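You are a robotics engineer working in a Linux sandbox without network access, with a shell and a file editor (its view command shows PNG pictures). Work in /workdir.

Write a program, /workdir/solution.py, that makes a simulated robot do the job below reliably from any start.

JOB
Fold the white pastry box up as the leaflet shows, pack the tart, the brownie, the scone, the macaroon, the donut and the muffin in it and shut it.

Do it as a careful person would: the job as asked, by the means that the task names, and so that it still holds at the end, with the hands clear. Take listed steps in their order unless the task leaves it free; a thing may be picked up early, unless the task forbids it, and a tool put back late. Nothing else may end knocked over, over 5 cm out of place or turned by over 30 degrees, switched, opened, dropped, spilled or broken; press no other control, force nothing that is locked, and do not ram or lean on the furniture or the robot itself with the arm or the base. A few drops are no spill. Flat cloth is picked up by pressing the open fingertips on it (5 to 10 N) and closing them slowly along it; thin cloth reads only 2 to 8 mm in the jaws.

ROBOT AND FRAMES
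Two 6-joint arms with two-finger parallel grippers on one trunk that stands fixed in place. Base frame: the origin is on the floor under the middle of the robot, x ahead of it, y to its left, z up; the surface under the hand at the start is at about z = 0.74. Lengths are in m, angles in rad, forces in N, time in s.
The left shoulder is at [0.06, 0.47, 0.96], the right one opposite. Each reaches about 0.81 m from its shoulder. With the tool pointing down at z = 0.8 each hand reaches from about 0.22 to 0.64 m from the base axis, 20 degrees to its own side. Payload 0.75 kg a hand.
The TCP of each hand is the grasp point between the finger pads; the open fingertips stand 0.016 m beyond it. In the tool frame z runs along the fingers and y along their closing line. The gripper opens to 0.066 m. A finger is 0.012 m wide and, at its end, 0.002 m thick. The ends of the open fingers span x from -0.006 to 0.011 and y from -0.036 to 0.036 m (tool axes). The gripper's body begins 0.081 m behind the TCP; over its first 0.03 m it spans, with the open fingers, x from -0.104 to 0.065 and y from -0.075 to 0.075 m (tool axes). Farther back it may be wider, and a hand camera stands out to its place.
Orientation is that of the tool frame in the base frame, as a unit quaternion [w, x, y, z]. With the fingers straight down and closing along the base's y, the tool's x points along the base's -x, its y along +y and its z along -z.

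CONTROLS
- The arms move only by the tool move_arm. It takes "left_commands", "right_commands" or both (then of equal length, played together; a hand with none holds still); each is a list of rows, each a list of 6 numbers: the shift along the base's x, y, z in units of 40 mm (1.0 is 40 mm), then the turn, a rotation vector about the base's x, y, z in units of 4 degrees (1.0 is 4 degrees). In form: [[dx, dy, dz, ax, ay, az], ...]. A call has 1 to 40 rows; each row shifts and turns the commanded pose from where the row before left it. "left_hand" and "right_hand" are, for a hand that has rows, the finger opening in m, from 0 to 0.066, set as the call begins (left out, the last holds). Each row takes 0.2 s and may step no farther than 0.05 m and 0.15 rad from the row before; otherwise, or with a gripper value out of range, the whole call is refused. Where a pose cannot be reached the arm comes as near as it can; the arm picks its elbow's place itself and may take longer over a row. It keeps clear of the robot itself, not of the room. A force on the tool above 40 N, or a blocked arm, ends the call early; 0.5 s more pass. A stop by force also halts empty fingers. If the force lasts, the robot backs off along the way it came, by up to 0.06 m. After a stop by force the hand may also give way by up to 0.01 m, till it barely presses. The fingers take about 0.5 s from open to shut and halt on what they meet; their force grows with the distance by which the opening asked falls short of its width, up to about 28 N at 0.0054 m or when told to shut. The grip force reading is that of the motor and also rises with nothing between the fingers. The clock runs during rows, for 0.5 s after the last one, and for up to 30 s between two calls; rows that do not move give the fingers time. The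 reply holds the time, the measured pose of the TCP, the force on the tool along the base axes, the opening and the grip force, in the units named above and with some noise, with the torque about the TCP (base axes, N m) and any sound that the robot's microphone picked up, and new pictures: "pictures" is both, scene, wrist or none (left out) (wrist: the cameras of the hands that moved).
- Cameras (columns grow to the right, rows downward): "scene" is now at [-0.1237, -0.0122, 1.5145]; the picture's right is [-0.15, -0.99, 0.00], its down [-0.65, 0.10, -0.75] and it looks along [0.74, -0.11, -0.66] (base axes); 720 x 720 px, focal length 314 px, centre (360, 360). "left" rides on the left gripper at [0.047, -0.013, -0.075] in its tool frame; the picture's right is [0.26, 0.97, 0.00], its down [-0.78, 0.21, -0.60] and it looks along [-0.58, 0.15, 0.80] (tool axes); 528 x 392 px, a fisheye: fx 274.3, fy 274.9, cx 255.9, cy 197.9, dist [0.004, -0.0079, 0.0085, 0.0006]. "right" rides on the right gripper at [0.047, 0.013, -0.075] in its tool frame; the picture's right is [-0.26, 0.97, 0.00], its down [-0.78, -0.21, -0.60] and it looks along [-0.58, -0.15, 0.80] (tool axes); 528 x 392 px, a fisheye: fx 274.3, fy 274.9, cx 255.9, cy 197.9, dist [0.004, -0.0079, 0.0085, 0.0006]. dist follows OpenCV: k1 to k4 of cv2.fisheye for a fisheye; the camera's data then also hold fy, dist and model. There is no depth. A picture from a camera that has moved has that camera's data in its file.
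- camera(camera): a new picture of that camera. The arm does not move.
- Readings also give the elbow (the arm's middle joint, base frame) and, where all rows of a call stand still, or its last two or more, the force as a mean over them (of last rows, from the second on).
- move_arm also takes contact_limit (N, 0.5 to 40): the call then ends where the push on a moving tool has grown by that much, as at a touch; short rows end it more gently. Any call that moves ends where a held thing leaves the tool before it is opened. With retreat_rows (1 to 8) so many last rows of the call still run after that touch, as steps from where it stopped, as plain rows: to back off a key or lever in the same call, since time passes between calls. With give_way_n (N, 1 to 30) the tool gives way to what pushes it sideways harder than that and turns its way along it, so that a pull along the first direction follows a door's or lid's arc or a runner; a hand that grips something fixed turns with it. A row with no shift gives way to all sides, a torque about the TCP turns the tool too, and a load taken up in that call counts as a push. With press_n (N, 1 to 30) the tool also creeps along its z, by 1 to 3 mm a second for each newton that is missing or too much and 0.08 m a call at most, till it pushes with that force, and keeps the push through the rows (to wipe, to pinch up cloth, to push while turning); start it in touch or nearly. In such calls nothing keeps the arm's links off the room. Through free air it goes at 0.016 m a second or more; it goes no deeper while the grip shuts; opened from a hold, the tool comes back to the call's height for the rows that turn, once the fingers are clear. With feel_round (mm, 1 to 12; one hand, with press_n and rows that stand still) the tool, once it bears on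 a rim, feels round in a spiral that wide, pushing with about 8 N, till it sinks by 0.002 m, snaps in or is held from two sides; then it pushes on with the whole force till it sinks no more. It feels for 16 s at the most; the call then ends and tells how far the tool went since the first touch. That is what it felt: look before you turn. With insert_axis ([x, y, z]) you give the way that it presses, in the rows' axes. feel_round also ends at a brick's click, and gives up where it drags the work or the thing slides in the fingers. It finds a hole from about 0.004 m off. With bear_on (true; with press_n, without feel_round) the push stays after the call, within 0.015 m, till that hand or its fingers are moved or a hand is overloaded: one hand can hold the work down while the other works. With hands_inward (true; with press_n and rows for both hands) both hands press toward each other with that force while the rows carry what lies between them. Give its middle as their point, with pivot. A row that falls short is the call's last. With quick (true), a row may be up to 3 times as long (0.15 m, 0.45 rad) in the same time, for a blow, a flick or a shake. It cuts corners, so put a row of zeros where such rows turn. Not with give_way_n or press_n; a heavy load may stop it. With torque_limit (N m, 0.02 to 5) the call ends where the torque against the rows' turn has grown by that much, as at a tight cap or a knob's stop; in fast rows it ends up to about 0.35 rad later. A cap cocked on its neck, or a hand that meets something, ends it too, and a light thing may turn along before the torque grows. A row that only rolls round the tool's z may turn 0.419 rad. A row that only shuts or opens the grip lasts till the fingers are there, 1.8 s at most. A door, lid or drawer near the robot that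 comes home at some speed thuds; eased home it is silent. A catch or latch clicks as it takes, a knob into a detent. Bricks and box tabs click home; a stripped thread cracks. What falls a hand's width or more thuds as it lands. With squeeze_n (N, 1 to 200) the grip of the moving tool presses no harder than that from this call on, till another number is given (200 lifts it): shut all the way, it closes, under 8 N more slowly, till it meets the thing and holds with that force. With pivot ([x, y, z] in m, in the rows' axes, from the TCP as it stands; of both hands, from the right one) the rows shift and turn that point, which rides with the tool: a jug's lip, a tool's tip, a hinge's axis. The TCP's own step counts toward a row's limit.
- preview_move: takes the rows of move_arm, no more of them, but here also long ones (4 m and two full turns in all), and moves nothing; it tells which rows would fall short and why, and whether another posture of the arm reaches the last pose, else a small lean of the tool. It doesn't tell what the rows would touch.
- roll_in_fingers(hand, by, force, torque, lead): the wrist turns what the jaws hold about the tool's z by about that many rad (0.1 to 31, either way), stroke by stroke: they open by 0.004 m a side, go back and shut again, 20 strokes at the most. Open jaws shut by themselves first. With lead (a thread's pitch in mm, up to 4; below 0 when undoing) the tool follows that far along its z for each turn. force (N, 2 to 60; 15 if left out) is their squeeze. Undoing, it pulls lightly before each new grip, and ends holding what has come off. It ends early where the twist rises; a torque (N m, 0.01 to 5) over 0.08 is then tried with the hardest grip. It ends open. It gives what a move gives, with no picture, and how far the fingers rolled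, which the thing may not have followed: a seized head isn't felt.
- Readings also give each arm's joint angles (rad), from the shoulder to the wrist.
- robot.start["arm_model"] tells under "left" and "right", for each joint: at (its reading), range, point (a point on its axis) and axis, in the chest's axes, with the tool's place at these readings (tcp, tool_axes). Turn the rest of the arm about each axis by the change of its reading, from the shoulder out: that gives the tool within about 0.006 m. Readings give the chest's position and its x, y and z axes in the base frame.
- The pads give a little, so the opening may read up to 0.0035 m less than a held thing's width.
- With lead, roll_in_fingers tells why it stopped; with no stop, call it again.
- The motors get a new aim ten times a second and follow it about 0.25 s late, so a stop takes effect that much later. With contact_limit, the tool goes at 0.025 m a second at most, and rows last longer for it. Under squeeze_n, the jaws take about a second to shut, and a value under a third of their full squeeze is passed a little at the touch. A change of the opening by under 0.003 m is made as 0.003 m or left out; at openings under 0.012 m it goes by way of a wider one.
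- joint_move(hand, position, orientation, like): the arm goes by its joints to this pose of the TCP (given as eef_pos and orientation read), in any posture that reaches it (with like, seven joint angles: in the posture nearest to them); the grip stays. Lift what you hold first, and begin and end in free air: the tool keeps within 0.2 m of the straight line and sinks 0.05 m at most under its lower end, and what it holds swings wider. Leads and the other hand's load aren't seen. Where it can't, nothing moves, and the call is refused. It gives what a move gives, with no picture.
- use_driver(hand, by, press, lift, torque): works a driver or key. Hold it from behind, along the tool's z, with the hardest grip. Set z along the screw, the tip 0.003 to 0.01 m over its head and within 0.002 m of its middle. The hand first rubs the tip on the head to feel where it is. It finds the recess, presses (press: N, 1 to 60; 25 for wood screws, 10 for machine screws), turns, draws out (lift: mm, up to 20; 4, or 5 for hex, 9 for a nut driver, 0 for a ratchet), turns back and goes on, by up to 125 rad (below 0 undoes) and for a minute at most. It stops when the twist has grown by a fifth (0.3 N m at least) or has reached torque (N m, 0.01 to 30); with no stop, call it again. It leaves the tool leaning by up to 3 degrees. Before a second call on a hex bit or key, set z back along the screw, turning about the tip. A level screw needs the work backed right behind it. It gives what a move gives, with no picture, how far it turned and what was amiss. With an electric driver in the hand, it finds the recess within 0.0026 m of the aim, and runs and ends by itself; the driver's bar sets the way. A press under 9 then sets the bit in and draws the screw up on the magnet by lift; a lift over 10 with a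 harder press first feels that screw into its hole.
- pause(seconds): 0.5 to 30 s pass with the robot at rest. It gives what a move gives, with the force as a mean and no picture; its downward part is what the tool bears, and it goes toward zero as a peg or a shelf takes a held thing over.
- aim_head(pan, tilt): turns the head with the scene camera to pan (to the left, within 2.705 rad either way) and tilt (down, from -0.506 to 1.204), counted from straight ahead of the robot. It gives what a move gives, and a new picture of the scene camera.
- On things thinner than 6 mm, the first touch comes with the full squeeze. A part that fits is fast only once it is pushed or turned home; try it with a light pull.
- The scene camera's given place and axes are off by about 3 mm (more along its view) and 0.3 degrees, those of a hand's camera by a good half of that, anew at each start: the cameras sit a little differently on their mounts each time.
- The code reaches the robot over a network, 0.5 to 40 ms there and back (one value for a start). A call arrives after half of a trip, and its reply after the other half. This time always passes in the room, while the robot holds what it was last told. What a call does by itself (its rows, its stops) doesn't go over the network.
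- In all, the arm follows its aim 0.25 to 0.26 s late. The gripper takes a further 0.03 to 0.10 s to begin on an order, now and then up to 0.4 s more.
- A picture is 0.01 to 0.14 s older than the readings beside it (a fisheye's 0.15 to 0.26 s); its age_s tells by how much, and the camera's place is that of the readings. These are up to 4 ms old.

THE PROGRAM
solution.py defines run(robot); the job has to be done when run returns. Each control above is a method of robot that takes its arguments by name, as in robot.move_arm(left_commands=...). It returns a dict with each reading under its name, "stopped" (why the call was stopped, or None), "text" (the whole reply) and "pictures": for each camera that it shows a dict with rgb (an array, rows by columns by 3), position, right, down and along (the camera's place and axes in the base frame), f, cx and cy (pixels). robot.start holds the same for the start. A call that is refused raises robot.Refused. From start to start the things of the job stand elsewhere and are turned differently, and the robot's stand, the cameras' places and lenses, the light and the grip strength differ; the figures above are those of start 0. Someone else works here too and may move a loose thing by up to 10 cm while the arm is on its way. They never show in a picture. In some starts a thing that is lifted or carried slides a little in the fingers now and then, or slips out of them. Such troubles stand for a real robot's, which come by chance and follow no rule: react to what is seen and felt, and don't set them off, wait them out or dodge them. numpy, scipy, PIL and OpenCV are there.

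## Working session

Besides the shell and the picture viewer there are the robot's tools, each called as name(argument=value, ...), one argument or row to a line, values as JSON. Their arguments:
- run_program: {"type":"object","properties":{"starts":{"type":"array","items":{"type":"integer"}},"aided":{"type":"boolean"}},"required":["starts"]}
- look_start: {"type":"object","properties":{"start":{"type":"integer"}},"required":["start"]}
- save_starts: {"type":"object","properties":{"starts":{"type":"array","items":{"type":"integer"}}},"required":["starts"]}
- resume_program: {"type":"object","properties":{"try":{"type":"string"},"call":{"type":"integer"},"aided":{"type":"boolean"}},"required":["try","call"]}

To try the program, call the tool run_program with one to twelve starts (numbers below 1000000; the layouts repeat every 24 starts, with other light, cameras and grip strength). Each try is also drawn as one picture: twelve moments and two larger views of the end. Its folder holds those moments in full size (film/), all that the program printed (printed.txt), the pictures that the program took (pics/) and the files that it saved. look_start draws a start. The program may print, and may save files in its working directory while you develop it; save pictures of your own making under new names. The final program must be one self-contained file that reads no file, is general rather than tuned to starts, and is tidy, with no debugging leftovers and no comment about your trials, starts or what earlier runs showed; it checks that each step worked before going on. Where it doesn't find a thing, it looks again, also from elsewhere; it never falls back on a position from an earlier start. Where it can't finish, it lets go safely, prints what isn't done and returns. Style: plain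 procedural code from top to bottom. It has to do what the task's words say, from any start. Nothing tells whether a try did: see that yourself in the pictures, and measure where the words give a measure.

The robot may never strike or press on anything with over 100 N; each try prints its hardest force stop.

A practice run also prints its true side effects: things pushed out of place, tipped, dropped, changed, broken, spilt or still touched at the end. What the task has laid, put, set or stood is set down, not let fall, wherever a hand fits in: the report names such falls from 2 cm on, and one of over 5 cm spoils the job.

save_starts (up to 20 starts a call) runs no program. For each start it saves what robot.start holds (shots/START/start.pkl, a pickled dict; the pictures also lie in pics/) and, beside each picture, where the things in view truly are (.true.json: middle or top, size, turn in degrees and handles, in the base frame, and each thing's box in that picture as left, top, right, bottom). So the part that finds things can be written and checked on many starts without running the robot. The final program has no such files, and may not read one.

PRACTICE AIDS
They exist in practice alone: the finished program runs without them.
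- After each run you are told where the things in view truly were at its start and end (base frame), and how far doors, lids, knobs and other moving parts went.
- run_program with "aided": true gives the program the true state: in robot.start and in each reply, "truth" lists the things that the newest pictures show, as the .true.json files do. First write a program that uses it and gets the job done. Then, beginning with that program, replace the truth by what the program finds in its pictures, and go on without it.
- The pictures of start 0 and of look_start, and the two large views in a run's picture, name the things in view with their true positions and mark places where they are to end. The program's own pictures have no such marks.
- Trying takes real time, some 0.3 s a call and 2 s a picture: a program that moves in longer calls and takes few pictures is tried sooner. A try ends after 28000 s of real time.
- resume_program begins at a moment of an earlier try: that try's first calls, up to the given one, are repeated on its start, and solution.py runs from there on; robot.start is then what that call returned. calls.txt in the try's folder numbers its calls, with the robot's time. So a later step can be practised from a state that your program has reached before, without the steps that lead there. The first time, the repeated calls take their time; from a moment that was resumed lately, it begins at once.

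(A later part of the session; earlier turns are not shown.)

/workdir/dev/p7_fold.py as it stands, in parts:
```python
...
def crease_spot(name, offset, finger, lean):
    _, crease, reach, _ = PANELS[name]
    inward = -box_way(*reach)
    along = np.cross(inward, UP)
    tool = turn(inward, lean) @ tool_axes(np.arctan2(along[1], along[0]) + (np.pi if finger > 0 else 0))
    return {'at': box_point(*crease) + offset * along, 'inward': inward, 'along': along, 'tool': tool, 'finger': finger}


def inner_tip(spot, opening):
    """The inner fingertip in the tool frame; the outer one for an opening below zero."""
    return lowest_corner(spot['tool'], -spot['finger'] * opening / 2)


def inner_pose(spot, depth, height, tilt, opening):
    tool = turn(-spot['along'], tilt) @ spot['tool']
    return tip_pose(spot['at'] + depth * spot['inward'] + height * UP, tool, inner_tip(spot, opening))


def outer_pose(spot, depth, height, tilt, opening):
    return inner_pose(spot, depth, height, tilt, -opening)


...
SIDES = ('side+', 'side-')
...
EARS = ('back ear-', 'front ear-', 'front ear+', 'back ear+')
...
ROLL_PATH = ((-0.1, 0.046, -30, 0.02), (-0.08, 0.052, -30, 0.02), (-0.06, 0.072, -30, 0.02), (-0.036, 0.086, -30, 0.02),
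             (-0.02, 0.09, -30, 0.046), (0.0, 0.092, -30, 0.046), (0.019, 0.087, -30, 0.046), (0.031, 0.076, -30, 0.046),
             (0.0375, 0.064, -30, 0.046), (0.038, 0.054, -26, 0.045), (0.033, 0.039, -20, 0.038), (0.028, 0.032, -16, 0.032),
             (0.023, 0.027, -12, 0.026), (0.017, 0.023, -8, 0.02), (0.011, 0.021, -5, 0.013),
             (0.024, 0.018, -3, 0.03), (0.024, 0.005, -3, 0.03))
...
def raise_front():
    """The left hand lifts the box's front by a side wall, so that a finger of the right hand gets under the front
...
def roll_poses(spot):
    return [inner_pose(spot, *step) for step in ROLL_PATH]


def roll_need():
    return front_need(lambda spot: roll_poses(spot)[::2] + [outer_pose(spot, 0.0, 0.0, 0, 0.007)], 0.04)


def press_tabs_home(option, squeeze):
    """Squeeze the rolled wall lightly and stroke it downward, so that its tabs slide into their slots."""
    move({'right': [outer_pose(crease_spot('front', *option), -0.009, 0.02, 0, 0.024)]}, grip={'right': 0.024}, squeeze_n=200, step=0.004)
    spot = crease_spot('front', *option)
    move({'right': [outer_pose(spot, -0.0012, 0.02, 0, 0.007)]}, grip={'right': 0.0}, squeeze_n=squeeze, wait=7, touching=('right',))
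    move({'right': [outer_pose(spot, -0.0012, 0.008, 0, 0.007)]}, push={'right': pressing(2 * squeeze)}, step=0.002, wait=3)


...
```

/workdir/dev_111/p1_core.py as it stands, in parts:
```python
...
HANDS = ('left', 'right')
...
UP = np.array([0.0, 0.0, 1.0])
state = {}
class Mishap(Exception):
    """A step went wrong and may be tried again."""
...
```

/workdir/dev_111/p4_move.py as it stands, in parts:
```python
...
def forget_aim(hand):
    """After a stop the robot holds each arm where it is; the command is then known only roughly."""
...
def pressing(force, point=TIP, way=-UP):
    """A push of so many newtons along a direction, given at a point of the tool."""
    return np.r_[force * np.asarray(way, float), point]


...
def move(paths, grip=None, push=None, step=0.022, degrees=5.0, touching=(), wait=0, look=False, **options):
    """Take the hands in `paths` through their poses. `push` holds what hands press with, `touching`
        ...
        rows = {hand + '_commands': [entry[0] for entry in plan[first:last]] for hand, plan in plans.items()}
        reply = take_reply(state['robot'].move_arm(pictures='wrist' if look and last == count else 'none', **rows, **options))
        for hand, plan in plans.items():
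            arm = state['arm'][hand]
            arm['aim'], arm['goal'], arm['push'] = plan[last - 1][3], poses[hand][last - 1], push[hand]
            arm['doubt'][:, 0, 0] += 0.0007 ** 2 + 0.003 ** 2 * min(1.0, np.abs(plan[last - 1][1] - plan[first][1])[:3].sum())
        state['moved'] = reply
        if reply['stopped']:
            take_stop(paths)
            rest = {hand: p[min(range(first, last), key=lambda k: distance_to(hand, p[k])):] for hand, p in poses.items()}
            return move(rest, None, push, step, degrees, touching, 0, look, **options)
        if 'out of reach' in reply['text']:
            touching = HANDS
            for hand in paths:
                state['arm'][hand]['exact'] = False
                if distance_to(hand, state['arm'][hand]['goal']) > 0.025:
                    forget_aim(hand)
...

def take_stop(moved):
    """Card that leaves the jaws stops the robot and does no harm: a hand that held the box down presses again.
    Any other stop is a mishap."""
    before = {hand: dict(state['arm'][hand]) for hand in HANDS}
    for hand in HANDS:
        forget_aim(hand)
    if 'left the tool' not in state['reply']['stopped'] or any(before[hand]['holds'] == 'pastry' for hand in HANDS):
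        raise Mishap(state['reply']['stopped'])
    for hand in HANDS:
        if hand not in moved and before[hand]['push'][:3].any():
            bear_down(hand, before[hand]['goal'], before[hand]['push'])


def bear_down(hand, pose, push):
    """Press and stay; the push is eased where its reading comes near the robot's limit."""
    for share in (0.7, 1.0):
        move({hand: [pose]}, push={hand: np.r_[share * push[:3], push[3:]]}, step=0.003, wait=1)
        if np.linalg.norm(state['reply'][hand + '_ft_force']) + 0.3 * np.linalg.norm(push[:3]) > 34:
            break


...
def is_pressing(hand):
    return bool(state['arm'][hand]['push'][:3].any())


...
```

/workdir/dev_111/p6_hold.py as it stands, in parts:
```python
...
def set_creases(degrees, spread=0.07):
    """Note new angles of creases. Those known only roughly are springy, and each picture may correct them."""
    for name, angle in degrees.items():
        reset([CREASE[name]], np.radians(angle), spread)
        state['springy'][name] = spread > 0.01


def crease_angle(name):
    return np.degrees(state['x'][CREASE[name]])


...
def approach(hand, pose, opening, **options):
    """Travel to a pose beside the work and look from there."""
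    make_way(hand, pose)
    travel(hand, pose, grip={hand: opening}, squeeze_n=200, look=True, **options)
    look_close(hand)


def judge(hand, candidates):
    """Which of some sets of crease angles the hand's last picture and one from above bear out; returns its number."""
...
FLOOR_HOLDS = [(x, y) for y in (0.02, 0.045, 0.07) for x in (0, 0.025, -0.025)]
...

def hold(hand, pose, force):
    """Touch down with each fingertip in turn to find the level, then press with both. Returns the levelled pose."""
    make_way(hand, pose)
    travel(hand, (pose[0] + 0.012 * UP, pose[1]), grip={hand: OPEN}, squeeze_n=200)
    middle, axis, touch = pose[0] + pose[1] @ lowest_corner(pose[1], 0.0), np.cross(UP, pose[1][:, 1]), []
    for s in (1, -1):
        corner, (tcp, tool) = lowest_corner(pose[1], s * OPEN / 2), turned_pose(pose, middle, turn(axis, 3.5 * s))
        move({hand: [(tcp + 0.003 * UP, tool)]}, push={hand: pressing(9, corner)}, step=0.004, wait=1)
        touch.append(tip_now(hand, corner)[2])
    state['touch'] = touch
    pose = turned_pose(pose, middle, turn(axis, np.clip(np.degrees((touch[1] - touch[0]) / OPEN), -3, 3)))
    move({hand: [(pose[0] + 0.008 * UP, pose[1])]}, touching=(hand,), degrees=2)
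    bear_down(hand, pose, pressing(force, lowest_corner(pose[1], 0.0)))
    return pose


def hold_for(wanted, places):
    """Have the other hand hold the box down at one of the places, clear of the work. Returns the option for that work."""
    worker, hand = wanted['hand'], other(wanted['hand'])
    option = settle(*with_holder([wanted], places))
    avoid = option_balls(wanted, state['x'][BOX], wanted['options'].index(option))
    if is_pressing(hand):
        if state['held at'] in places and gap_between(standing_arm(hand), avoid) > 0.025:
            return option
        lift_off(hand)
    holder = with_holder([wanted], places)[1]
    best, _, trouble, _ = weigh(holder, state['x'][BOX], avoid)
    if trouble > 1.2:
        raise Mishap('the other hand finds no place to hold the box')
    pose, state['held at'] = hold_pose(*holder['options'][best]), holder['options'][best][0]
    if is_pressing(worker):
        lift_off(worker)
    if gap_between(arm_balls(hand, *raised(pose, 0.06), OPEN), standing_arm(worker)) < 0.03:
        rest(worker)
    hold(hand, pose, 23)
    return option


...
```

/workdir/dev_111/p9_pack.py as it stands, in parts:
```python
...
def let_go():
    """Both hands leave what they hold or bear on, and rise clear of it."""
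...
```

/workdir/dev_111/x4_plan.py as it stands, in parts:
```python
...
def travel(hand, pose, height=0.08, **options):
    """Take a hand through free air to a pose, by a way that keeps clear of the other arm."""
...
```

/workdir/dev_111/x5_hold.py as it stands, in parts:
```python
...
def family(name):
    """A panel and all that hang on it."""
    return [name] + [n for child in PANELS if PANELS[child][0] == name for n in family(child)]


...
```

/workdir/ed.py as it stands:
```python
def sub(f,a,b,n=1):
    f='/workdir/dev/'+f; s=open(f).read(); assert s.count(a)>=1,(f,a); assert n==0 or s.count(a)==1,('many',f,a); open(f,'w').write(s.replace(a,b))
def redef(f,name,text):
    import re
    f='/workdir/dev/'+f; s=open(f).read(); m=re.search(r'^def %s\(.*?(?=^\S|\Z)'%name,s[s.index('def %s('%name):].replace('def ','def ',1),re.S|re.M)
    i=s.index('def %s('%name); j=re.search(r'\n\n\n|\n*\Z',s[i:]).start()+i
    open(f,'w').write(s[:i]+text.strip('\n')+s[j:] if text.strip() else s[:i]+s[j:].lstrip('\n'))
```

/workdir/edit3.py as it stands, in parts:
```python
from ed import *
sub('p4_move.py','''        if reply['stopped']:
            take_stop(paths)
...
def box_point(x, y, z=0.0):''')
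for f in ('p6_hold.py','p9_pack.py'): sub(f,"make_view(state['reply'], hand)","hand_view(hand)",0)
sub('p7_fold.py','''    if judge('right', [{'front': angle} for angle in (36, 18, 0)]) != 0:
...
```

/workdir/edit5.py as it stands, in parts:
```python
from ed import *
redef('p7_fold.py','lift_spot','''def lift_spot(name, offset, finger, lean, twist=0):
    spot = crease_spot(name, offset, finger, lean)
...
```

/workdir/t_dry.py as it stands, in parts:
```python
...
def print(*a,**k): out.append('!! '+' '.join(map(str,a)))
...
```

```bash
cd /workdir; cat dev/p9_pack.py
```

```text
# ---------------------------------------------------------------- finding the pastries

PASTRY_COUNT = 6
SLOTS = [(x, y) for y in (0.068, 0.006, -0.056) for x in (-0.042, 0.042)]


def view_pose(hand, place, swing, lean, height):
    """The hand's camera looks at a place on the table from this height."""
    heading = outward_heading(hand, place) + np.radians(swing)
    way = about_z(heading)[:, 0]
    camera = np.r_[place[:2], TABLE] + height * (UP - way * np.tan(np.radians(26 + lean)))
    return tip_pose(camera, tool_axes(heading, way, lean), state['mount'][hand][0])


def view_need(hand, place, swing, lean, height):
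    return need(hand, product((swing, 0.6 * swing, 0.2 * swing), range(lean, lean + 41, 10)),
                lambda *option: [view_pose(hand, place, *option, height)],
                lambda turned, leaning: abs(turned - swing) / 40 + (leaning - lean) / 40, OPEN, standing_card())


def view_from(hands, place, swing, lean, height):
    """A picture of a place by the hand that gets there best, or None."""
    needs = [view_need(hand, place, swing, lean, height) for hand in hands]
    wanted = min(needs, key=lambda entry: weigh(entry, state['x'][BOX])[1])
    hand, option = wanted['hand'], choose(wanted)
    if option is None:
        return None
    rest(other(hand))
    travel(hand, view_pose(hand, place, *option, height), 0.09, grip={hand: OPEN}, look=True)
    return hand_view(hand)


def is_near(place, places, distance):
    return any(np.linalg.norm(np.subtract(place[:2], there[:2])) < distance for there in places)


def see_pastries(view, middles, least=0.52):
    """The pastries that a hand's picture shows round these places, the clearest first."""
    place_camera(view, state['x'])
    matches, found = [], []
    for middle in middles:
        places, score, turned = match_pastries(view, middle, (0.032, 0.032), 0.001, 0.02)
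        best = np.unravel_index(score.argmax(), score.shape)
        matches.append({'at': places[best].copy(), 'turn': turned[best], 'score': score[best]})
    for match in sorted(matches, key=lambda entry: -entry['score']):
        if match['score'] > least and not is_near(match['at'], places_of(found), 0.038):
            found.append(match)
    return found


def is_in_box(place):
    return np.abs(in_box(place)[:2]).max() < SIDE_X


def inspect(place, offsets):
    """Have a hand look round a place; pastries that were not known yet join the loose ones."""
    view = view_from(HANDS, place, 0, 0, 0.17 + max(offsets) / 2)
    for pastry in [] if view is None else see_pastries(view, [place + [x, y, 0] for x, y in product(offsets, offsets)], 0.55):
        known = places_of(state['loose']) + [box_point(*slot) for slot in state['packed']]
        if not is_near(pastry['at'], known, 0.04) and within_table(pastry['at']) > 0 and gap_to_leaflet(pastry['at']) > 0.02:
            state['loose'].append(pastry)


def missing_pastries():
    return PASTRY_COUNT - len(state['packed']) - len(state['loose'])


def find_pastries():
    """Look from above for the pastries that are not packed; a hand looks closer at doubtful places."""
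    for hand in HANDS:
        rest(hand)
    known, state['loose'] = places_of(state['loose']), []
    spotted = spot_pastries(look_over(), missing_pastries() + 3)
    spotted = [entry for entry in spotted if not is_near(entry['at'], [box_point(*slot) for slot in state['packed']], 0.06)]
    sure = [entry for entry in spotted if entry['score'] > 0.45 and is_near(entry['at'], known, 0.015)]
    sure += [entry for entry in spotted if entry['score'] > 0.66 and not is_near(entry['at'], known + state['empty'], 0.015)]
    state['loose'] = sure[:missing_pastries()]
    for place in known + places_of(spotted):
        if missing_pastries() > 0 and not is_near(place, places_of(state['loose']), 0.04) and not is_near(place, state['empty'], 0.02):
            inspect(place, (0.0,))
            if not is_near(place, places_of(state['loose']), 0.04):
                state['empty'].append(place)


def search_table():
    """Go over the table with the hands' cameras till a pastry turns up."""
    for x, y in product((0.3, 0.46, 0.62), (-0.05, -0.21, -0.37, 0.11, 0.27)):
        place = np.array([x, y, TABLE])
        if not state['loose'] and within_table(place) > -0.05 and not is_in_box(place):
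            inspect(place, (-0.055, 0.0, 0.055))


def count_packed():
    """Look into the box. A pastry that lies where the wings or the flap come down counts as loose."""
    view = view_from(HANDS, box_point(0, 0), 0, -15, 0.22)
    if view is not None:
        found = see_pastries(view, [box_point(x, y) for x, y in product((-0.055, 0.0, 0.055), repeat=2)], 0.6)
        state['loose'], state['packed'] = [pastry for pastry in state['loose'] if not is_in_box(pastry['at'])], []
        for pastry in found:
            note_place(pastry)


def note_place(pastry):
    x, y, _ = in_box(pastry['at'])
    if abs(x) < 0.062 and -0.067 < y < 0.085:
        state['packed'].append((x, y))
    else:
        state['loose'].append(pastry)


# ---------------------------------------------------------------- carrying the pastries
# A grip is a place, a heading and a lean of the hand. The lean is kept while carrying, so the pastry stays level.

GRIP = np.array([0.003, 0.0, 0.0])
GRIP_HEIGHT, CARD_TOP, SOFT_SQUEEZE = 0.02, 0.0027, 3
LEANS = (0, 10, 20, 25, 30, 35, 40, 45, 50)


def pastry_pose(place, heading, lean, height=GRIP_HEIGHT):
    return tip_pose([place[0], place[1], TABLE + height], tool_axes(heading, about_z(heading)[:, 0], lean), GRIP)


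def hover_pose(*grip):
    tcp, tool = pastry_pose(*grip)
    return tcp - 0.075 * tool[:, 2], tool


def grip_need(hand, grips, dislike, opening=OPEN):
    return need(hand, grips, lambda *grip: [pastry_pose(*grip), pastry_pose(*grip, 0.09)], dislike, opening,
                joined(standing_card(), packed_pastries()))


def swing_of(hand, place, heading):
    return wrap(heading - outward_heading(hand, place))


def pick_need(hand, pastry, lean):
    headings = outward_heading(hand, pastry['at']) + np.radians(np.arange(-90, 91, 5))
    if np.isfinite(pastry['turn']):
        headings = pastry['turn'] + np.arange(4) * np.pi / 2
    return grip_need(hand, [(pastry['at'], heading, lean) for heading in headings],
                     lambda place, heading, _: 0.3 * swing_of(hand, place, heading) ** 2 + (lean / 70) ** 2)


def slot_need(hand, slot, leans):
    headings = [side + swing for side in (90, -90) for swing in (0, 12, -12, 24, -24)]
    return grip_need(hand, [(box_point(*slot), box_heading(heading), lean) for heading in headings for lean in leans],
                     lambda _, heading, lean: 3 * np.cos(heading - box_heading(0)) ** 2 + ((lean - leans[0]) / 50) ** 2, 0.058)


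def spot_need(hand, spots, lean):
    """Ways to set a pastry down on the table; the spots map to how little each is liked."""
    return grip_need(hand, [(spot, outward_heading(hand, spot) + swing, lean) for spot in spots for swing in (0, 0.6, -0.6)],
                     lambda spot, heading, _: spots[spot] + 0.3 * swing_of(hand, spot, heading) ** 2)


def plan_carry(pastry, target_need):
    """The cost, the hand and the two grips of the best way to take a pastry to where `target_need(hand, lean)` wants it."""
    plans, loose = [(np.inf, None, None, None)], state['loose']
    state['loose'] = [entry for entry in loose if entry is not pastry]
    for hand, lean in product(HANDS, LEANS):
        cost, start = best_option(pick_need(hand, pastry, lean), [state['x'][BOX]])
        if cost < TOO_HARD:
            more, end = best_option(target_need(hand, lean), [state['x'][BOX]])
            plans.append((cost + more if more < TOO_HARD else np.inf, hand, start, end))
    state['loose'] = loose
    return min(plans, key=lambda plan: plan[0])


def carry_poses(hand, start, end, height):
    """A straight way for a pastry that is held `height` over its foot: low, but over the others and over the walls."""
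    card, poses, lifts = standing_card(), [], []
    first, last = np.array(start[0][:2]), np.array(end[0][:2])
    for share in np.linspace(0, 1, int(np.linalg.norm(last - first) / 0.02) + 2):
        place = first + share * (last - first)
        swing = (1 - share) * swing_of(hand, *start[:2]) + share * swing_of(hand, *end[:2])
        poses.append(pastry_pose(place, outward_heading(hand, place) + swing, start[2], height))
        below = card[0][np.linalg.norm(card[0][:, :2] - place, axis=1) < 0.038, 2] - TABLE
        options = max(0.042, below.max(initial=0) + 0.014) + np.arange(0, 0.1, 0.012)
        gaps = gap_between(arm_balls(hand, *stacked([(poses[-1][0] + lift * UP, poses[-1][1]) for lift in options]), OPEN), card)
        lifts.append(options[np.minimum(gaps, 0.006).argmax()])
    return [(tcp + max(lifts[max(k - 1, 0):k + 2]) * UP, tool) for k, (tcp, tool) in enumerate(poses)]


def base_height(place):
    return CARD_TOP if lies_on_card(np.r_[place[:2], TABLE + PASTRY_MIDDLE]) else 0.0


def set_down(hand, grip, height):
    """Lower the held pastry onto its place, let go and look at it."""
    tcp, tool = pastry_pose(*grip, height + base_height(grip[0]) + 0.0005)
    move({hand: [(tcp + 0.012 * UP, tool)]}, step=0.012)
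    move({hand: [(tcp, tool)]}, step=0.004, wait=1, touching=(hand,))
    check_jaws(hand, 'the pastry', 0.03, 0.062)
    state['arm'][hand]['holds'] = None
    set_jaws(hand, np.clip(jaws(hand)[0] + 0.01, 0.057, OPEN))
    move({hand: [(tcp + 0.035 * UP, tool)]}, step=0.008)
    move({hand: [hover_pose(*grip)]}, grip={hand: OPEN}, wait=1, look=True)
    return see_pastries(hand_view(hand), [grip[0]])


def carry_pastry(pastry, target_need):
    """Look at a pastry, take it gently and set it down where it is wanted. Returns it as it is seen there."""
    for number in range(3):
        cost, hand, start, end = plan_carry(pastry, target_need)
        if not np.isfinite(cost):
            raise Mishap('no hand can carry the pastry')
        if number and distance_to(hand, hover_pose(*start)) < 0.03:
            break
        rest(other(hand))
        travel(hand, hover_pose(*start), grip={hand: OPEN}, squeeze_n=200, wait=1, look=True)
        seen = see_pastries(hand_view(hand), [pastry['at']])
        if not seen:
            state['loose'] = [entry for entry in state['loose'] if entry is not pastry]
            state['empty'].append(pastry['at'])
            raise Mishap('the pastry is not where it was')
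        still = number and is_near(pastry['at'], [seen[0]['at']], 0.012)
        pastry.update(seen[0])
        if still:
            start = (pastry['at'], *start[1:])
            break
    else:
        raise Mishap('the pastry does not keep still in the pictures')
    tcp, tool = pastry_pose(*start, GRIP_HEIGHT + base_height(start[0]))
    move({hand: [(tcp - 0.045 * tool[:, 2], tool)]}, step=0.012)
    move({hand: [(tcp, tool)]}, step=0.007, wait=1)
    set_jaws(hand, 0.0, SOFT_SQUEEZE, 8)
    check_jaws(hand, 'the pastry', 0.03, 0.062)
    height = tip_now(hand, GRIP)[2] - TABLE - base_height(start[0])
    state['loose'] = [entry for entry in state['loose'] if entry is not pastry]
    state['arm'][hand]['holds'] = 'pastry'
    try:
        move({hand: carry_poses(hand, start, end, height)}, step=0.02, degrees=6)
        check_jaws(hand, 'the pastry', 0.03, 0.062)
        seen = set_down(hand, end, height)
    except Mishap:
        if state['arm'][hand]['holds'] and jaws(hand)[0] > 0.03 and jaws(hand)[1] > 1:
            here = (tip_now(hand, GRIP), end[1], end[2])
            move({hand: carry_poses(hand, here, start, height)}, step=0.012)
            set_down(hand, start, height)
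        raise
    if not seen:
        raise Mishap('the pastry is not where it was set down')
    return seen[0]


def free_spots():
    """Places on the table that are clear of the box and of the leaflet."""
    spots = np.array([(x, y, TABLE) for x in np.arange(0.26, 0.65, 0.022) for y in np.arange(-0.42, 0.22, 0.022)])
    spots = spots[(within_table(spots) > 0.04) & (gap_to_leaflet(spots) > 0.06)]
    return spots[~swept_places(np.tile(state['x'][BOX], (1, 3, 1)), spots, 0.012)[0]]


def set_aside(pastries, spots, hindering, home):
    """Take one of these pastries to a spot near `home` where it does not hinder, or at least a good way toward
    `home`, from where the other hand can go on. Returns whether that was possible."""
    away = np.linalg.norm(spots[:, :2] - home, axis=1)
    for hinders, pastry in product((False, True), sorted(pastries, key=lambda entry: np.linalg.norm(entry['at'][:2] - home))):
        others = np.array([entry['at'] for entry in state['loose'] if entry is not pastry] + [(9.0, 9.0, 0.0)])
        room = np.linalg.norm(spots[:, None, :2] - others[:, :2], axis=-1).min(1)
        useful = away < np.linalg.norm(pastry['at'][:2] - home) - 0.08 if hinders else ~hindering
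        dislike = 3 * away + np.clip((0.085 - room) / 0.03, 0, None)
        liked = {tuple(spots[k, :2]): dislike[k] for k in np.flatnonzero(useful & (room > 0.064))}
        if liked and np.isfinite(plan_carry(pastry, lambda hand, lean: spot_need(hand, liked, lean))[0]):
            placed = carry_pastry(pastry, lambda hand, lean: spot_need(hand, liked, lean))
            state['loose'].append(placed)
            return True
    return False


def free_slot():
    """The first slot that is still free, or else the roomiest place in the box."""
    places = np.array(SLOTS + list(product(np.linspace(-0.05, 0.05, 11), np.linspace(-0.058, 0.072, 14))))
    taken = np.array(state['packed'] + [in_box(entry['at'])[:2] for entry in state['loose']] + [(9.0, 9.0)])
    return tuple(places[np.minimum(np.linalg.norm(places[:, None] - taken, axis=-1).min(1), 0.054).argmax()])


def pack_one():
    """Pack the next pastry. One that no hand can take straight to the box is first brought nearer."""
    if not state['loose']:
        count_packed()
        find_pastries()
        search_table()
    if len(state['packed']) >= PASTRY_COUNT:
        return
    if not state['loose']:
        raise Mishap('a pastry cannot be found')
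    slot, order = free_slot(), sorted(state['loose'], key=lambda entry: np.linalg.norm(in_box(entry['at'])))
    for pastry in order:
        if np.isfinite(plan_carry(pastry, lambda hand, lean: slot_need(hand, slot, [lean]))[0]):
            try:
                return note_place(carry_pastry(pastry, lambda hand, lean: slot_need(hand, slot, [lean])))
            except Mishap:
                let_go()
                count_packed()
                find_pastries()
                raise
    spots = free_spots()
    if not set_aside(order, spots, np.ones(len(spots), bool), (0.34, -0.04)):
        raise Mishap('no hand can take a pastry to the box')


def check_table():
    """If anything like a pastry still lies outside the box, count again."""
    for hand in HANDS:
        rest(hand)
    best = [entry for entry in spot_pastries(look_over(), PASTRY_COUNT + 1) if not is_in_box(entry['at'])][:1]
    if best and best[0]['score'] > 0.56:
        view = view_from(HANDS, best[0]['at'], 0, 0, 0.17)
        if view is not None and see_pastries(view, places_of(best), 0.6):
            count_packed()
            state['packed'] = state['packed'][:PASTRY_COUNT - 1]
            find_pastries()


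def pack_needs():
    return [slot_need('right', slot, (0, 10, 20, 30)) for slot in SLOTS[:2] + SLOTS[-2:]] + shut_needs()


# ---------------------------------------------------------------- the job

CHECK_VIEWS = {'left': ((0.08, -10, -10, 0.26), (-0.05, -45, 15, 0.2), (0.0, 35, -10, 0.2), (0.12, 20, 5, 0.2)),
               'right': ((-0.08, 20, 15, 0.24), (-0.1, -20, 25, 0.19), (-0.12, 45, 25, 0.18))}


def survey():
    """Find the blank and the table's edges; then each hand looks at the blank to learn where it truly is."""
    for hand in HANDS:
        fix_aim(hand)
    move({hand: [rest_pose(hand)] for hand in HANDS}, step=0.04)
    for pan, tilt in ((0.1, 0.55), (0.3, 0.7), (-0.1, 0.7)):
        view = make_view(take_reply(dict(state['reply'], **state['robot'].aim_head(pan=pan, tilt=tilt))), 'scene')
        reset(BOX, find_blank(view)[0], [0.02, 0.02, 0.05])
        count, share = fit_view(view, (4, 3, 2, 2))
        if count > 80 and share > 0.55:
            break
    else:
        raise Mishap('the blank is not in sight')
    accept(view)
    find_room(view)
    for hand in HANDS:
        learnt = 0
        for y, swing, lean, height in CHECK_VIEWS[hand]:
            view = view_from([hand], box_point(0, y), swing, lean, height)
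            if view is not None:
                look_over(0.0005)
                if fit_view(view, (12, 8, 5, 3, 2), None if learnt else rough_aim(view))[1] > 0.45:
                    accept(view)
                    learnt += 1
        if learnt < 2:
            raise Mishap(f'the {hand} hand cannot make out the blank')


def let_go():
    """Both hands leave what they hold or bear on, and rise clear of it."""
    for hand in HANDS:
        arm = state['arm'][hand]
        for _ in range(3):
            try:
                holds, arm['holds'] = arm['holds'], None
                if holds == 'box':
                    tip_box(0)
                if arm['opening'] < 0.02:
                    set_jaws(hand, min(jaws(hand)[0] + 0.024, OPEN))
                if is_pressing(hand):
                    lift_off(hand)
                points = card_points()
                if gap_between(standing_arm(hand), (points, np.zeros(len(points)))) < 0.025:
                    draw_back(hand, 0.05, touching=(hand,))
                if not np.allclose(raised(arm['goal'], 0.06)[0], arm['goal'][0]):
                    move({hand: [raised(arm['goal'], 0.07)]})
                break
            except (Mishap, state['robot'].Refused) as mishap:
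                print(f'while letting go: {mishap}')


def attempt(what, step, *arguments):
    state['empty'], state['wariness'] = [], 0.0
    for number in range(4):
        try:
            if number:
                let_go()
                look_over()
            return step(*arguments)
        except (Mishap, state['robot'].Refused, ValueError, IndexError) as mishap:
            print(f'{what}: {mishap}')
    raise GiveUp(what)


def do_job():
    attempt('finding the box', survey)
    first = attempt('choosing a side wall', easier_side)
    second = SIDES[1 - SIDES.index(first)]
    attempt('making room for a side wall', lambda: make_room(side_needs(first)))
    attempt('folding up a side wall', fold_side, first)
    attempt('making room for the other side wall', lambda: make_room(side_needs(second, ear_needs())))
    attempt('folding up the other side wall', fold_side, second)
    for name in EARS:
        attempt('folding in the ears', fold_ear, name)
    for name in EARS[::-3]:
        attempt('pressing in the back ears', squeeze_ear, name)
    attempt('making room for the front wall', lambda: make_room(front_needs()))
    attempt('raising the front wall', raise_front)
    attempt('rolling the front wall', roll_front)
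    attempt('making room for the lid', lambda: make_room(lid_needs(), True))
    for name in WINGS + ('flap',):
        attempt('folding up the wings and the flap', fold_rim, name)
    for name in WINGS:
        attempt('pressing in the wings', flatten_wing, name)
    attempt('raising the back wall', raise_back)
    attempt('making room for packing', lambda: make_room(pack_needs(), True))
    for _ in range(3 * PASTRY_COUNT):
        if len(state['packed']) < PASTRY_COUNT:
            attempt('packing the pastries', pack_one)
            if len(state['packed']) >= PASTRY_COUNT:
                attempt('checking the table', check_table)
    if len(state['packed']) < PASTRY_COUNT:
        raise GiveUp('packing the pastries')
    attempt('shutting the lid', shut_lid)


def run(robot):
    start_estimate()
    start_arms(robot)
    state.update({'mount': {hand: find_mount(make_view(robot.start, hand)) for hand in HANDS},
                  'springy': {}, 'edges': [], 'leaflet': None, 'loose': [], 'packed': []})
    try:
        do_job()
        print('The box is folded, packed and shut.')
    except GiveUp as step:
        print(f'Not done: {step}, and all that follows it.')
    let_go()
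    for hand in HANDS:
        try:
            rest(hand)
        except (Mishap, robot.Refused) as mishap:
            print(f'The {hand} hand stays where it is: {mishap}')
```

```bash
cd /workdir; python - <<'E'
from ed import *
redef('p4_move.py','take_stop','''def take_stop(moved):
    """Two stops do no harm: card that leaves the jaws, and too high a reading on a hand that only holds the box down.
    That hand then presses again, more lightly. Any other stop is a mishap."""
    before, why = {hand: dict(state['arm'][hand]) for hand in HANDS}, state['reply']['stopped']
    holders = [hand for hand in HANDS if hand not in moved and is_pressing(hand)]
    overloaded = any(f'({hand} hand)' in why and np.linalg.norm(before[hand]['push'][:3]) > 13 for hand in holders)
    for hand in HANDS:
        forget_aim(hand)
    if not (overloaded or 'left the tool' in why) or any(before[hand]['holds'] == 'pastry' for hand in HANDS):
        raise Mishap(why)
    for hand in holders:
        bear_down(hand, before[hand]['goal'], before[hand]['push'] * np.repeat([0.8 if overloaded else 1.0, 1.0], 3))
''')
sub('p6_hold.py','def hold_for(wanted, places):','def hold_for(wanted, places, force=23):')
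sub('p6_hold.py','hold(hand, pose, 23)','hold(hand, pose, force)')
redef('p7_fold.py','roll_front','''def roll_over(option):
    """The inner finger rolls the inner wall over the ears while the outer one keeps the front wall upright."""
    approach('right', inner_pose(crease_spot('front', *option), -0.11, 0.085, -30, 0.02), 0.02, height=0.11)
    spot = crease_spot('front', *option)
    for pose, (_, height, _, opening) in zip(roll_poses(spot), ROLL_PATH[:-2]):
        push = pressing(2.5, inner_tip(spot, opening), spot['inward'] if height > 0.07 else -UP)
        move({'right': [pose]}, grip={'right': opening}, push={'right': push}, step=0.008, wait=1)
    move({'right': roll_poses(spot)[-2:]}, grip={'right': 0.03}, touching=('right',), step=0.004, wait=1)
    for opening in (0.02, 0.012, 0.0):
        move({'right': [outer_pose(spot, -0.002, 0.005, -3, opening)]}, grip={'right': opening}, touching=('right',), wait=5)
    for squeeze in (7, 10, 14):
        if state['clicks'] < 2:
            press_tabs_home(option, squeeze)
    move({'right': [outer_pose(spot, -0.012, height, 0, 0.03) for height in (0.015, 0.03, 0.09)]}, grip={'right': 0.03}, squeeze_n=200,
         touching=('right',), step=0.01)


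def roll_front():
    """Roll the front wall till its tabs are heard to click; if they do not, see what shape it is left in."""
    if not state['clicks']:
        if crease_angle('front') < 25:
            raise_front()
        option = hold_for(roll_need(), FLOOR_HOLDS, 20)
        try:
            roll_over(option)
        except Mishap as mishap:
            print(f'rolling the front wall: {mishap}')
            let_go()
    if not state['clicks']:
        travel('right', outer_pose(crease_spot('front', *option), -0.1, 0.12, -25, 0.045), 0.11, grip={'right': 0.045}, look=True)
        shapes = ((36, 0, 0), (42, 10, 40), (45, 35, 55), (90, 74, 105), (14, 55, 5), (14, 90, 10), (40, 70, 10))
        judge('right', [dict(zip(family('front'), angles)) for angles in shapes])
        raise Mishap('the tabs did not click home')
    set_creases({'front': 90, 'top': 88, 'inner': 92}, 0.005)
    set_creases(dict.fromkeys(SIDES + EARS[1:3], 90), 0.005)
''')
E
./lg.sh 112_start37 440 700 | cut -c1-250 | head -70; tail -c 1500 runs/112_start37/*.txt | grep -i "muffin" | cut -c1-400; ls runs/112_start37
```

```text
!! 447 ['stopped in row 2 (left hand): the force on the tool passed its limit at 48 N (the readings are from after the stop); the commanded']
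pressing in the wings: stopped in row 2 (left hand): the force on the tool passed its limit at 48 N (the readings are from after the stop); the comman
479 judge 0 [172, 123] box(376,51,-11.5) err(-6.9,-1.6,-0.2) I=93 F=90 T=87 w-=101 s-=90 fl=68 s+=90
480 peek cpu 3 I=93 F=90 T=87 w-=101 s-=90 fl=68 s+=90 box(376,51,-11.5) err(-6.9,-1.6,-0.2)
== 480 t=862 pressing in the wings ('wing+',)
497 judge 0 [308, 83] box(374,51,-10.4) err(-6.0,-2.5,-0.3) I=93 F=90 T=87 w+=101 fe+=90 s-=90 be+=98
498 peek cpu 1 I=93 F=90 T=87 w+=101 fe+=90 s-=90 be+=98 box(374,51,-10.4) err(-6.0,-2.5,-0.3)
== 498 t=895 raising the back wall ()
507 judge 0 [246, -259] box(373,52,-10.4) err(-8.4,-2.2,-0.4) I=93 F=90 T=88 s-=90 fl=68 s+=90 L=10 be-=98
508 peek cpu 2 I=93 F=90 T=88 s-=90 fl=68 s+=90 L=10 be-=98 box(373,52,-10.4) err(-8.4,-2.2,-0.4)
== 508 t=931 making room for packing ()
514 find_pastries bro(367,-167)e(-10,0)0.90sq tar(463,-266)e(-2,-2)0.87 don(523,-53)e(-5,-1)0.76 muf(541,-245)e(-10,-1)0.75 sco(370,-248)e(-4,-1)0.67 
522 carry_box right ('front', 0.0, 1, 0) [-31.3 -11.4   8. ] box(343,37,-2.6) err(-8.6,-3.0,-0.3)
522 move_box [342.5  40.   -2. ]
523 peek cpu 3 T=87 I=92 F=90 fe+=90 s-=90 s+=90 fl=68 be-=98 be+=98 box(343,37,-2.6) err(-8.6,-3.0,-0.3)
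== 523 t=964 packing the pastries ()
524 see_pastries don(518,-58)e(-10,-6)0.82
533 see_pastries don(305,107)e(-4,-7)0.78
534 peek cpu 1 be-=94 s-=90 B=31 be+=98 T=87 I=92 s+=90 fl=68 box(343,37,-2.6) err(-8.5,-3.0,-0.3)
== 534 t=989 packing the pastries ()
535 see_pastries none
537 see_pastries don(302,110)e(-7,-4)0.75
540 see_pastries none
541 see_pastries none
541 find_pastries bro(367,-167)e(-10,0)0.90sq tar(463,-266)e(-2,-2)0.87 muf(541,-245)e(-10,-1)0.74 sco(373,-248)e(-1,-1)0.67
packing the pastries: the pastry is not where it was
543 see_pastries bro(373,-172)e(-4,-5)0.86sq
552 see_pastries bro(389,107)e(-4,-4)0.82sq
553 peek cpu 4 s+=90 be+=94 B=31 be-=94 T=87 s-=90 I=92 fl=68 box(342,37,-2.4) err(-9.0,-2.7,-0.1) OFF be+:101/94
== 553 t=1040 packing the pastries ()
554 see_pastries sco(368,-249)e(-6,-2)0.86
563 see_pastries sco(300,44)e(-6,-2)0.93
564 peek cpu 1 s-=90 T=87 be-=94 fe-=90 I=92 F=90 B=31 s+=90 box(342,37,-2.4) err(-8.8,-2.7,-0.2)
== 564 t=1066 packing the pastries ()
565 see_pastries tar(459,-265)e(-6,-1)0.91
574 see_pastries tar(386,41)e(-5,0)0.92
575 peek cpu 1 s+=90 T=87 I=92 F=90 be+=94 s-=90 B=31 be-=94 box(342,37,-2.4) err(-9.0,-2.7,-0.1) OFF be+:101/94
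== 575 t=1093 packing the pastries ()
576 see_pastries muf(545,-246)e(-6,-2)0.84
585 see_pastries muf(297,-18)e(-6,-3)0.90
586 peek cpu 1 T=87 fe-=90 I=92 s-=90 F=90 be-=94 s+=90 fl=68 box(342,37,-2.4) err(-8.9,-2.8,-0.1)
== 586 t=1120 packing the pastries ()
588 see_pastries tar(387,35)e(-4,-6)0.92 bro(384,109)e(-9,-2)0.79sq sco(300,41)e(-6,-5)0.79 don(302,110)e(-7,-4)0.76
591 see_pastries none
592 see_pastries mac(213,-386)e(-265,-256)0.57
594 see_pastries don(215,326)e(-94,212)0.56
596 see_pastries mac(469,-133)e(-9,-3)0.75
597 see_pastries mac(469,-137)e(-9,-7)0.78
606 see_pastries mac(305,-46)e(-5,-6)0.70
607 peek cpu 10 T=87 I=92 F=90 s-=90 s+=90 be-=94 fl=68 B=31 box(341,37,-2.5) err(-9.7,-2.7,-0.2)
== 607 t=1184 packing the pastries ()
608 see_pastries mac(315,-38)e(5,2)0.65
609 see_pastries mac(305,-30)e(-5,10)0.74
618 see_pastries mac(378,-13)e(-6,-5)0.90
619 peek cpu 1 T=87 I=92 F=90 s+=90 s-=90 be+=94 fl=68 B=30 box(341,37,-2.5) err(-9.8,-1.7,-0.3) OFF be+:101/94
== 619 t=1210 packing the pastries ()
621 see_pastries tar(386,35)e(-5,-4)0.93 sco(299,40)e(-7,-5)0.79 bro(384,108)e(-9,-2)0.77sq don(302,109)e(-7,-4)0.74 mac(373,-4)e(-11,4)0.74
624 see_pastries none
625 see_pastries none
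627 see_pastries none
629 see_pastries mac(379,-15)e(-5,-7)0.76
630 see_pastries none
631 see_pastries none
633 see_pastries bro(386,106)e(-7,-4)0.75sq tar(377,40)e(-14,1)0.72
635 see_pastries none
636 see_pastries none
637 see_pastries none
638 see_pastries none
640 see_pastries none
641 see_pastries none
calls.txt
film
film.png
log.pkl
pics
printed.txt
solution.py
state_0.pkl
state_101.pkl
state_116.pkl
state_185.pkl
state_194.pkl
state_20.pkl
state_211.pkl
state_229.pkl
state_238.pkl
state_24.pkl
state_252.pkl
state_266.pkl
state_293.pkl
state_310.pkl
state_346.pkl
state_365.pkl
state_37.pkl
state_380.pkl
state_393.pkl
state_404.pkl
state_480.pkl
state_498.pkl
state_508.pkl
state_523.pkl
state_534.pkl
state_553.pkl
state_564.pkl
state_575.pkl
state_586.pkl
state_607.pkl
state_619.pkl
```

```bash
cd /workdir; cat t_v.py; python t_v.py 112_start37 588 621 541 586; sed -n '/^def match_pastries/,$p' dev/p3_room.py
```

```text
exec(open('/workdir/ld.py').read())
E=load(sys.argv[1]); calls=[int(a) for a in sys.argv[2:]]; ims=[]
for e in E:
    if e['call'] in calls:
        r=e['reply']; v=view_of(e); nxt=[f for f in E if f['call']>e['call']+(e['camera']!='scene')]
        print(e['call'],e['camera'],parts(r),'pitch',[t for t in r['truth'] if t['name']=='white pastry box'][:1] and '', 'est P%.0f B%.0f L%.0f'%tuple(np.degrees(nxt[0]['x'][CREASE[n]]) for n in ('floor','back','lid')) if nxt else '')
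        im=v['rgb'].astype(np.uint8).copy()
        if nxt:
            state['x']=nxt[0]['x'].copy(); place_camera(v,state['x'])
            for p in to_pixels(v,card_points()): cv2.circle(im,tuple(int(c) for c in p),1,(255,0,0),-1)
        ims.append(cv2.resize(im[330:680,130:600] if e['camera']=='scene' else im,(528,392),interpolation=cv2.INTER_CUBIC))
sheet(ims,2)
541 right s-=90 be-=94 fl=68 T=87 w-=101 I=92 B=31 be+=98 pitch  est P0 B33 L10
586 scene T=87 fe-=90 I=92 s-=90 F=90 be-=94 s+=90 fl=68 pitch  est P0 B33 L10
588 left be-=94 s-=90 B=31 be+=94 s+=90 T=87 I=92 F=90 pitch  est P0 B33 L10
621 left be-=94 s-=90 B=30 be+=94 s+=90 T=87 I=92 F=90 pitch  est P0 B33 L9
def match_pastries(view, middle, half_span, cell, contrast):
    """How well a pastry's outline fits round each place of a level window, and the turn of a square one (else nan).
    What the fingers or the box hide counts as a middling fit. No pastry is white, and the square one is dark."""
    pad = int(0.06 / cell)
    window = np.s_[pad:-pad, pad:-pad]
    places, colours, seen = top_view(view, middle, np.add(half_span, pad * cell), cell, PASTRY_MIDDLE)
    hidden = hidden_by_box(view, frames_with({}), places.reshape(-1, 3), 0.0).reshape(seen.shape)
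    seen &= ~grown(hidden | behind_fingers(view, places), 2)
    dark, white = shade_of(view, places, colours, seen, int(0.026 / cell))
    gradient, edges = slopes(colours, 0.8), []
    for angle in np.radians(np.arange(0, 180, 10.0)):
        across, along = (np.linalg.norm(gradient @ way, axis=-1) for way in about_z(angle)[:2, :2].T.astype(np.float32))
        strength = np.maximum(across - along, 0)
        edges.append(np.where(seen, strength / (strength + contrast), UNSEEN_FIT))
    away = np.subtract(middle[:2], view['pos'][:2]) / (view['pos'][2] - TABLE - PASTRY_MIDDLE)
    rows, columns = seen[window].shape
    best, turned = np.zeros((rows, columns), np.float32), np.full((rows, columns), np.nan)
    for points, normals, angle in pastry_outlines(cell):
        side = np.sign(np.cos(normals) * away[0] + np.sin(normals) * away[1])[:, None]
        for tall in (0.008, 0.016, 0.024) if angle is None else (0.021,):
            cells = np.clip(np.round((points + side * away * tall / 2) / cell).astype(int), -pad, pad) + pad
            met = [edges[k][i:i + rows, j:j + columns] for (i, j), k in zip(cells, np.round(np.degrees(normals) / 10).astype(int) % 18)]
            score = sum(np.sqrt(one * opposite) for one, opposite in zip(met[:18], met[18:])) / 18 * (angle is None or dark[window])
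            turned[score > best] = np.nan if angle is None else angle
            best = np.maximum(best, score)
    return places[window], best * (seen & ~white)[window], turned


def behind_leaflet(view, places):
    """Whether the leaflet hides places from the camera."""
    shares = np.linspace(0, min(1.0, LEAFLET_HEIGHT / (view['pos'][2] - TABLE)), 12)
    return np.any([gap_to_leaflet(places + share * (view['pos'] - places)) < 0.02 for share in shares], 0)


def spot_pastries(view, count):
    """The likeliest places of pastries on the table, the best first."""
    places, score, turned = match_pastries(view, (0.49, -0.08), (0.27, 0.42), 0.003, 0.03)
    score[(within_table(places) < 0) | behind_leaflet(view, places)] = 0
    found = []
    for _ in range(count):
        best = np.unravel_index(score.argmax(), score.shape)
        found.append({'at': places[best].copy(), 'turn': turned[best], 'score': score[best]})
        score[np.linalg.norm(places - places[best], axis=-1) < 0.042] = 0
    return found
```

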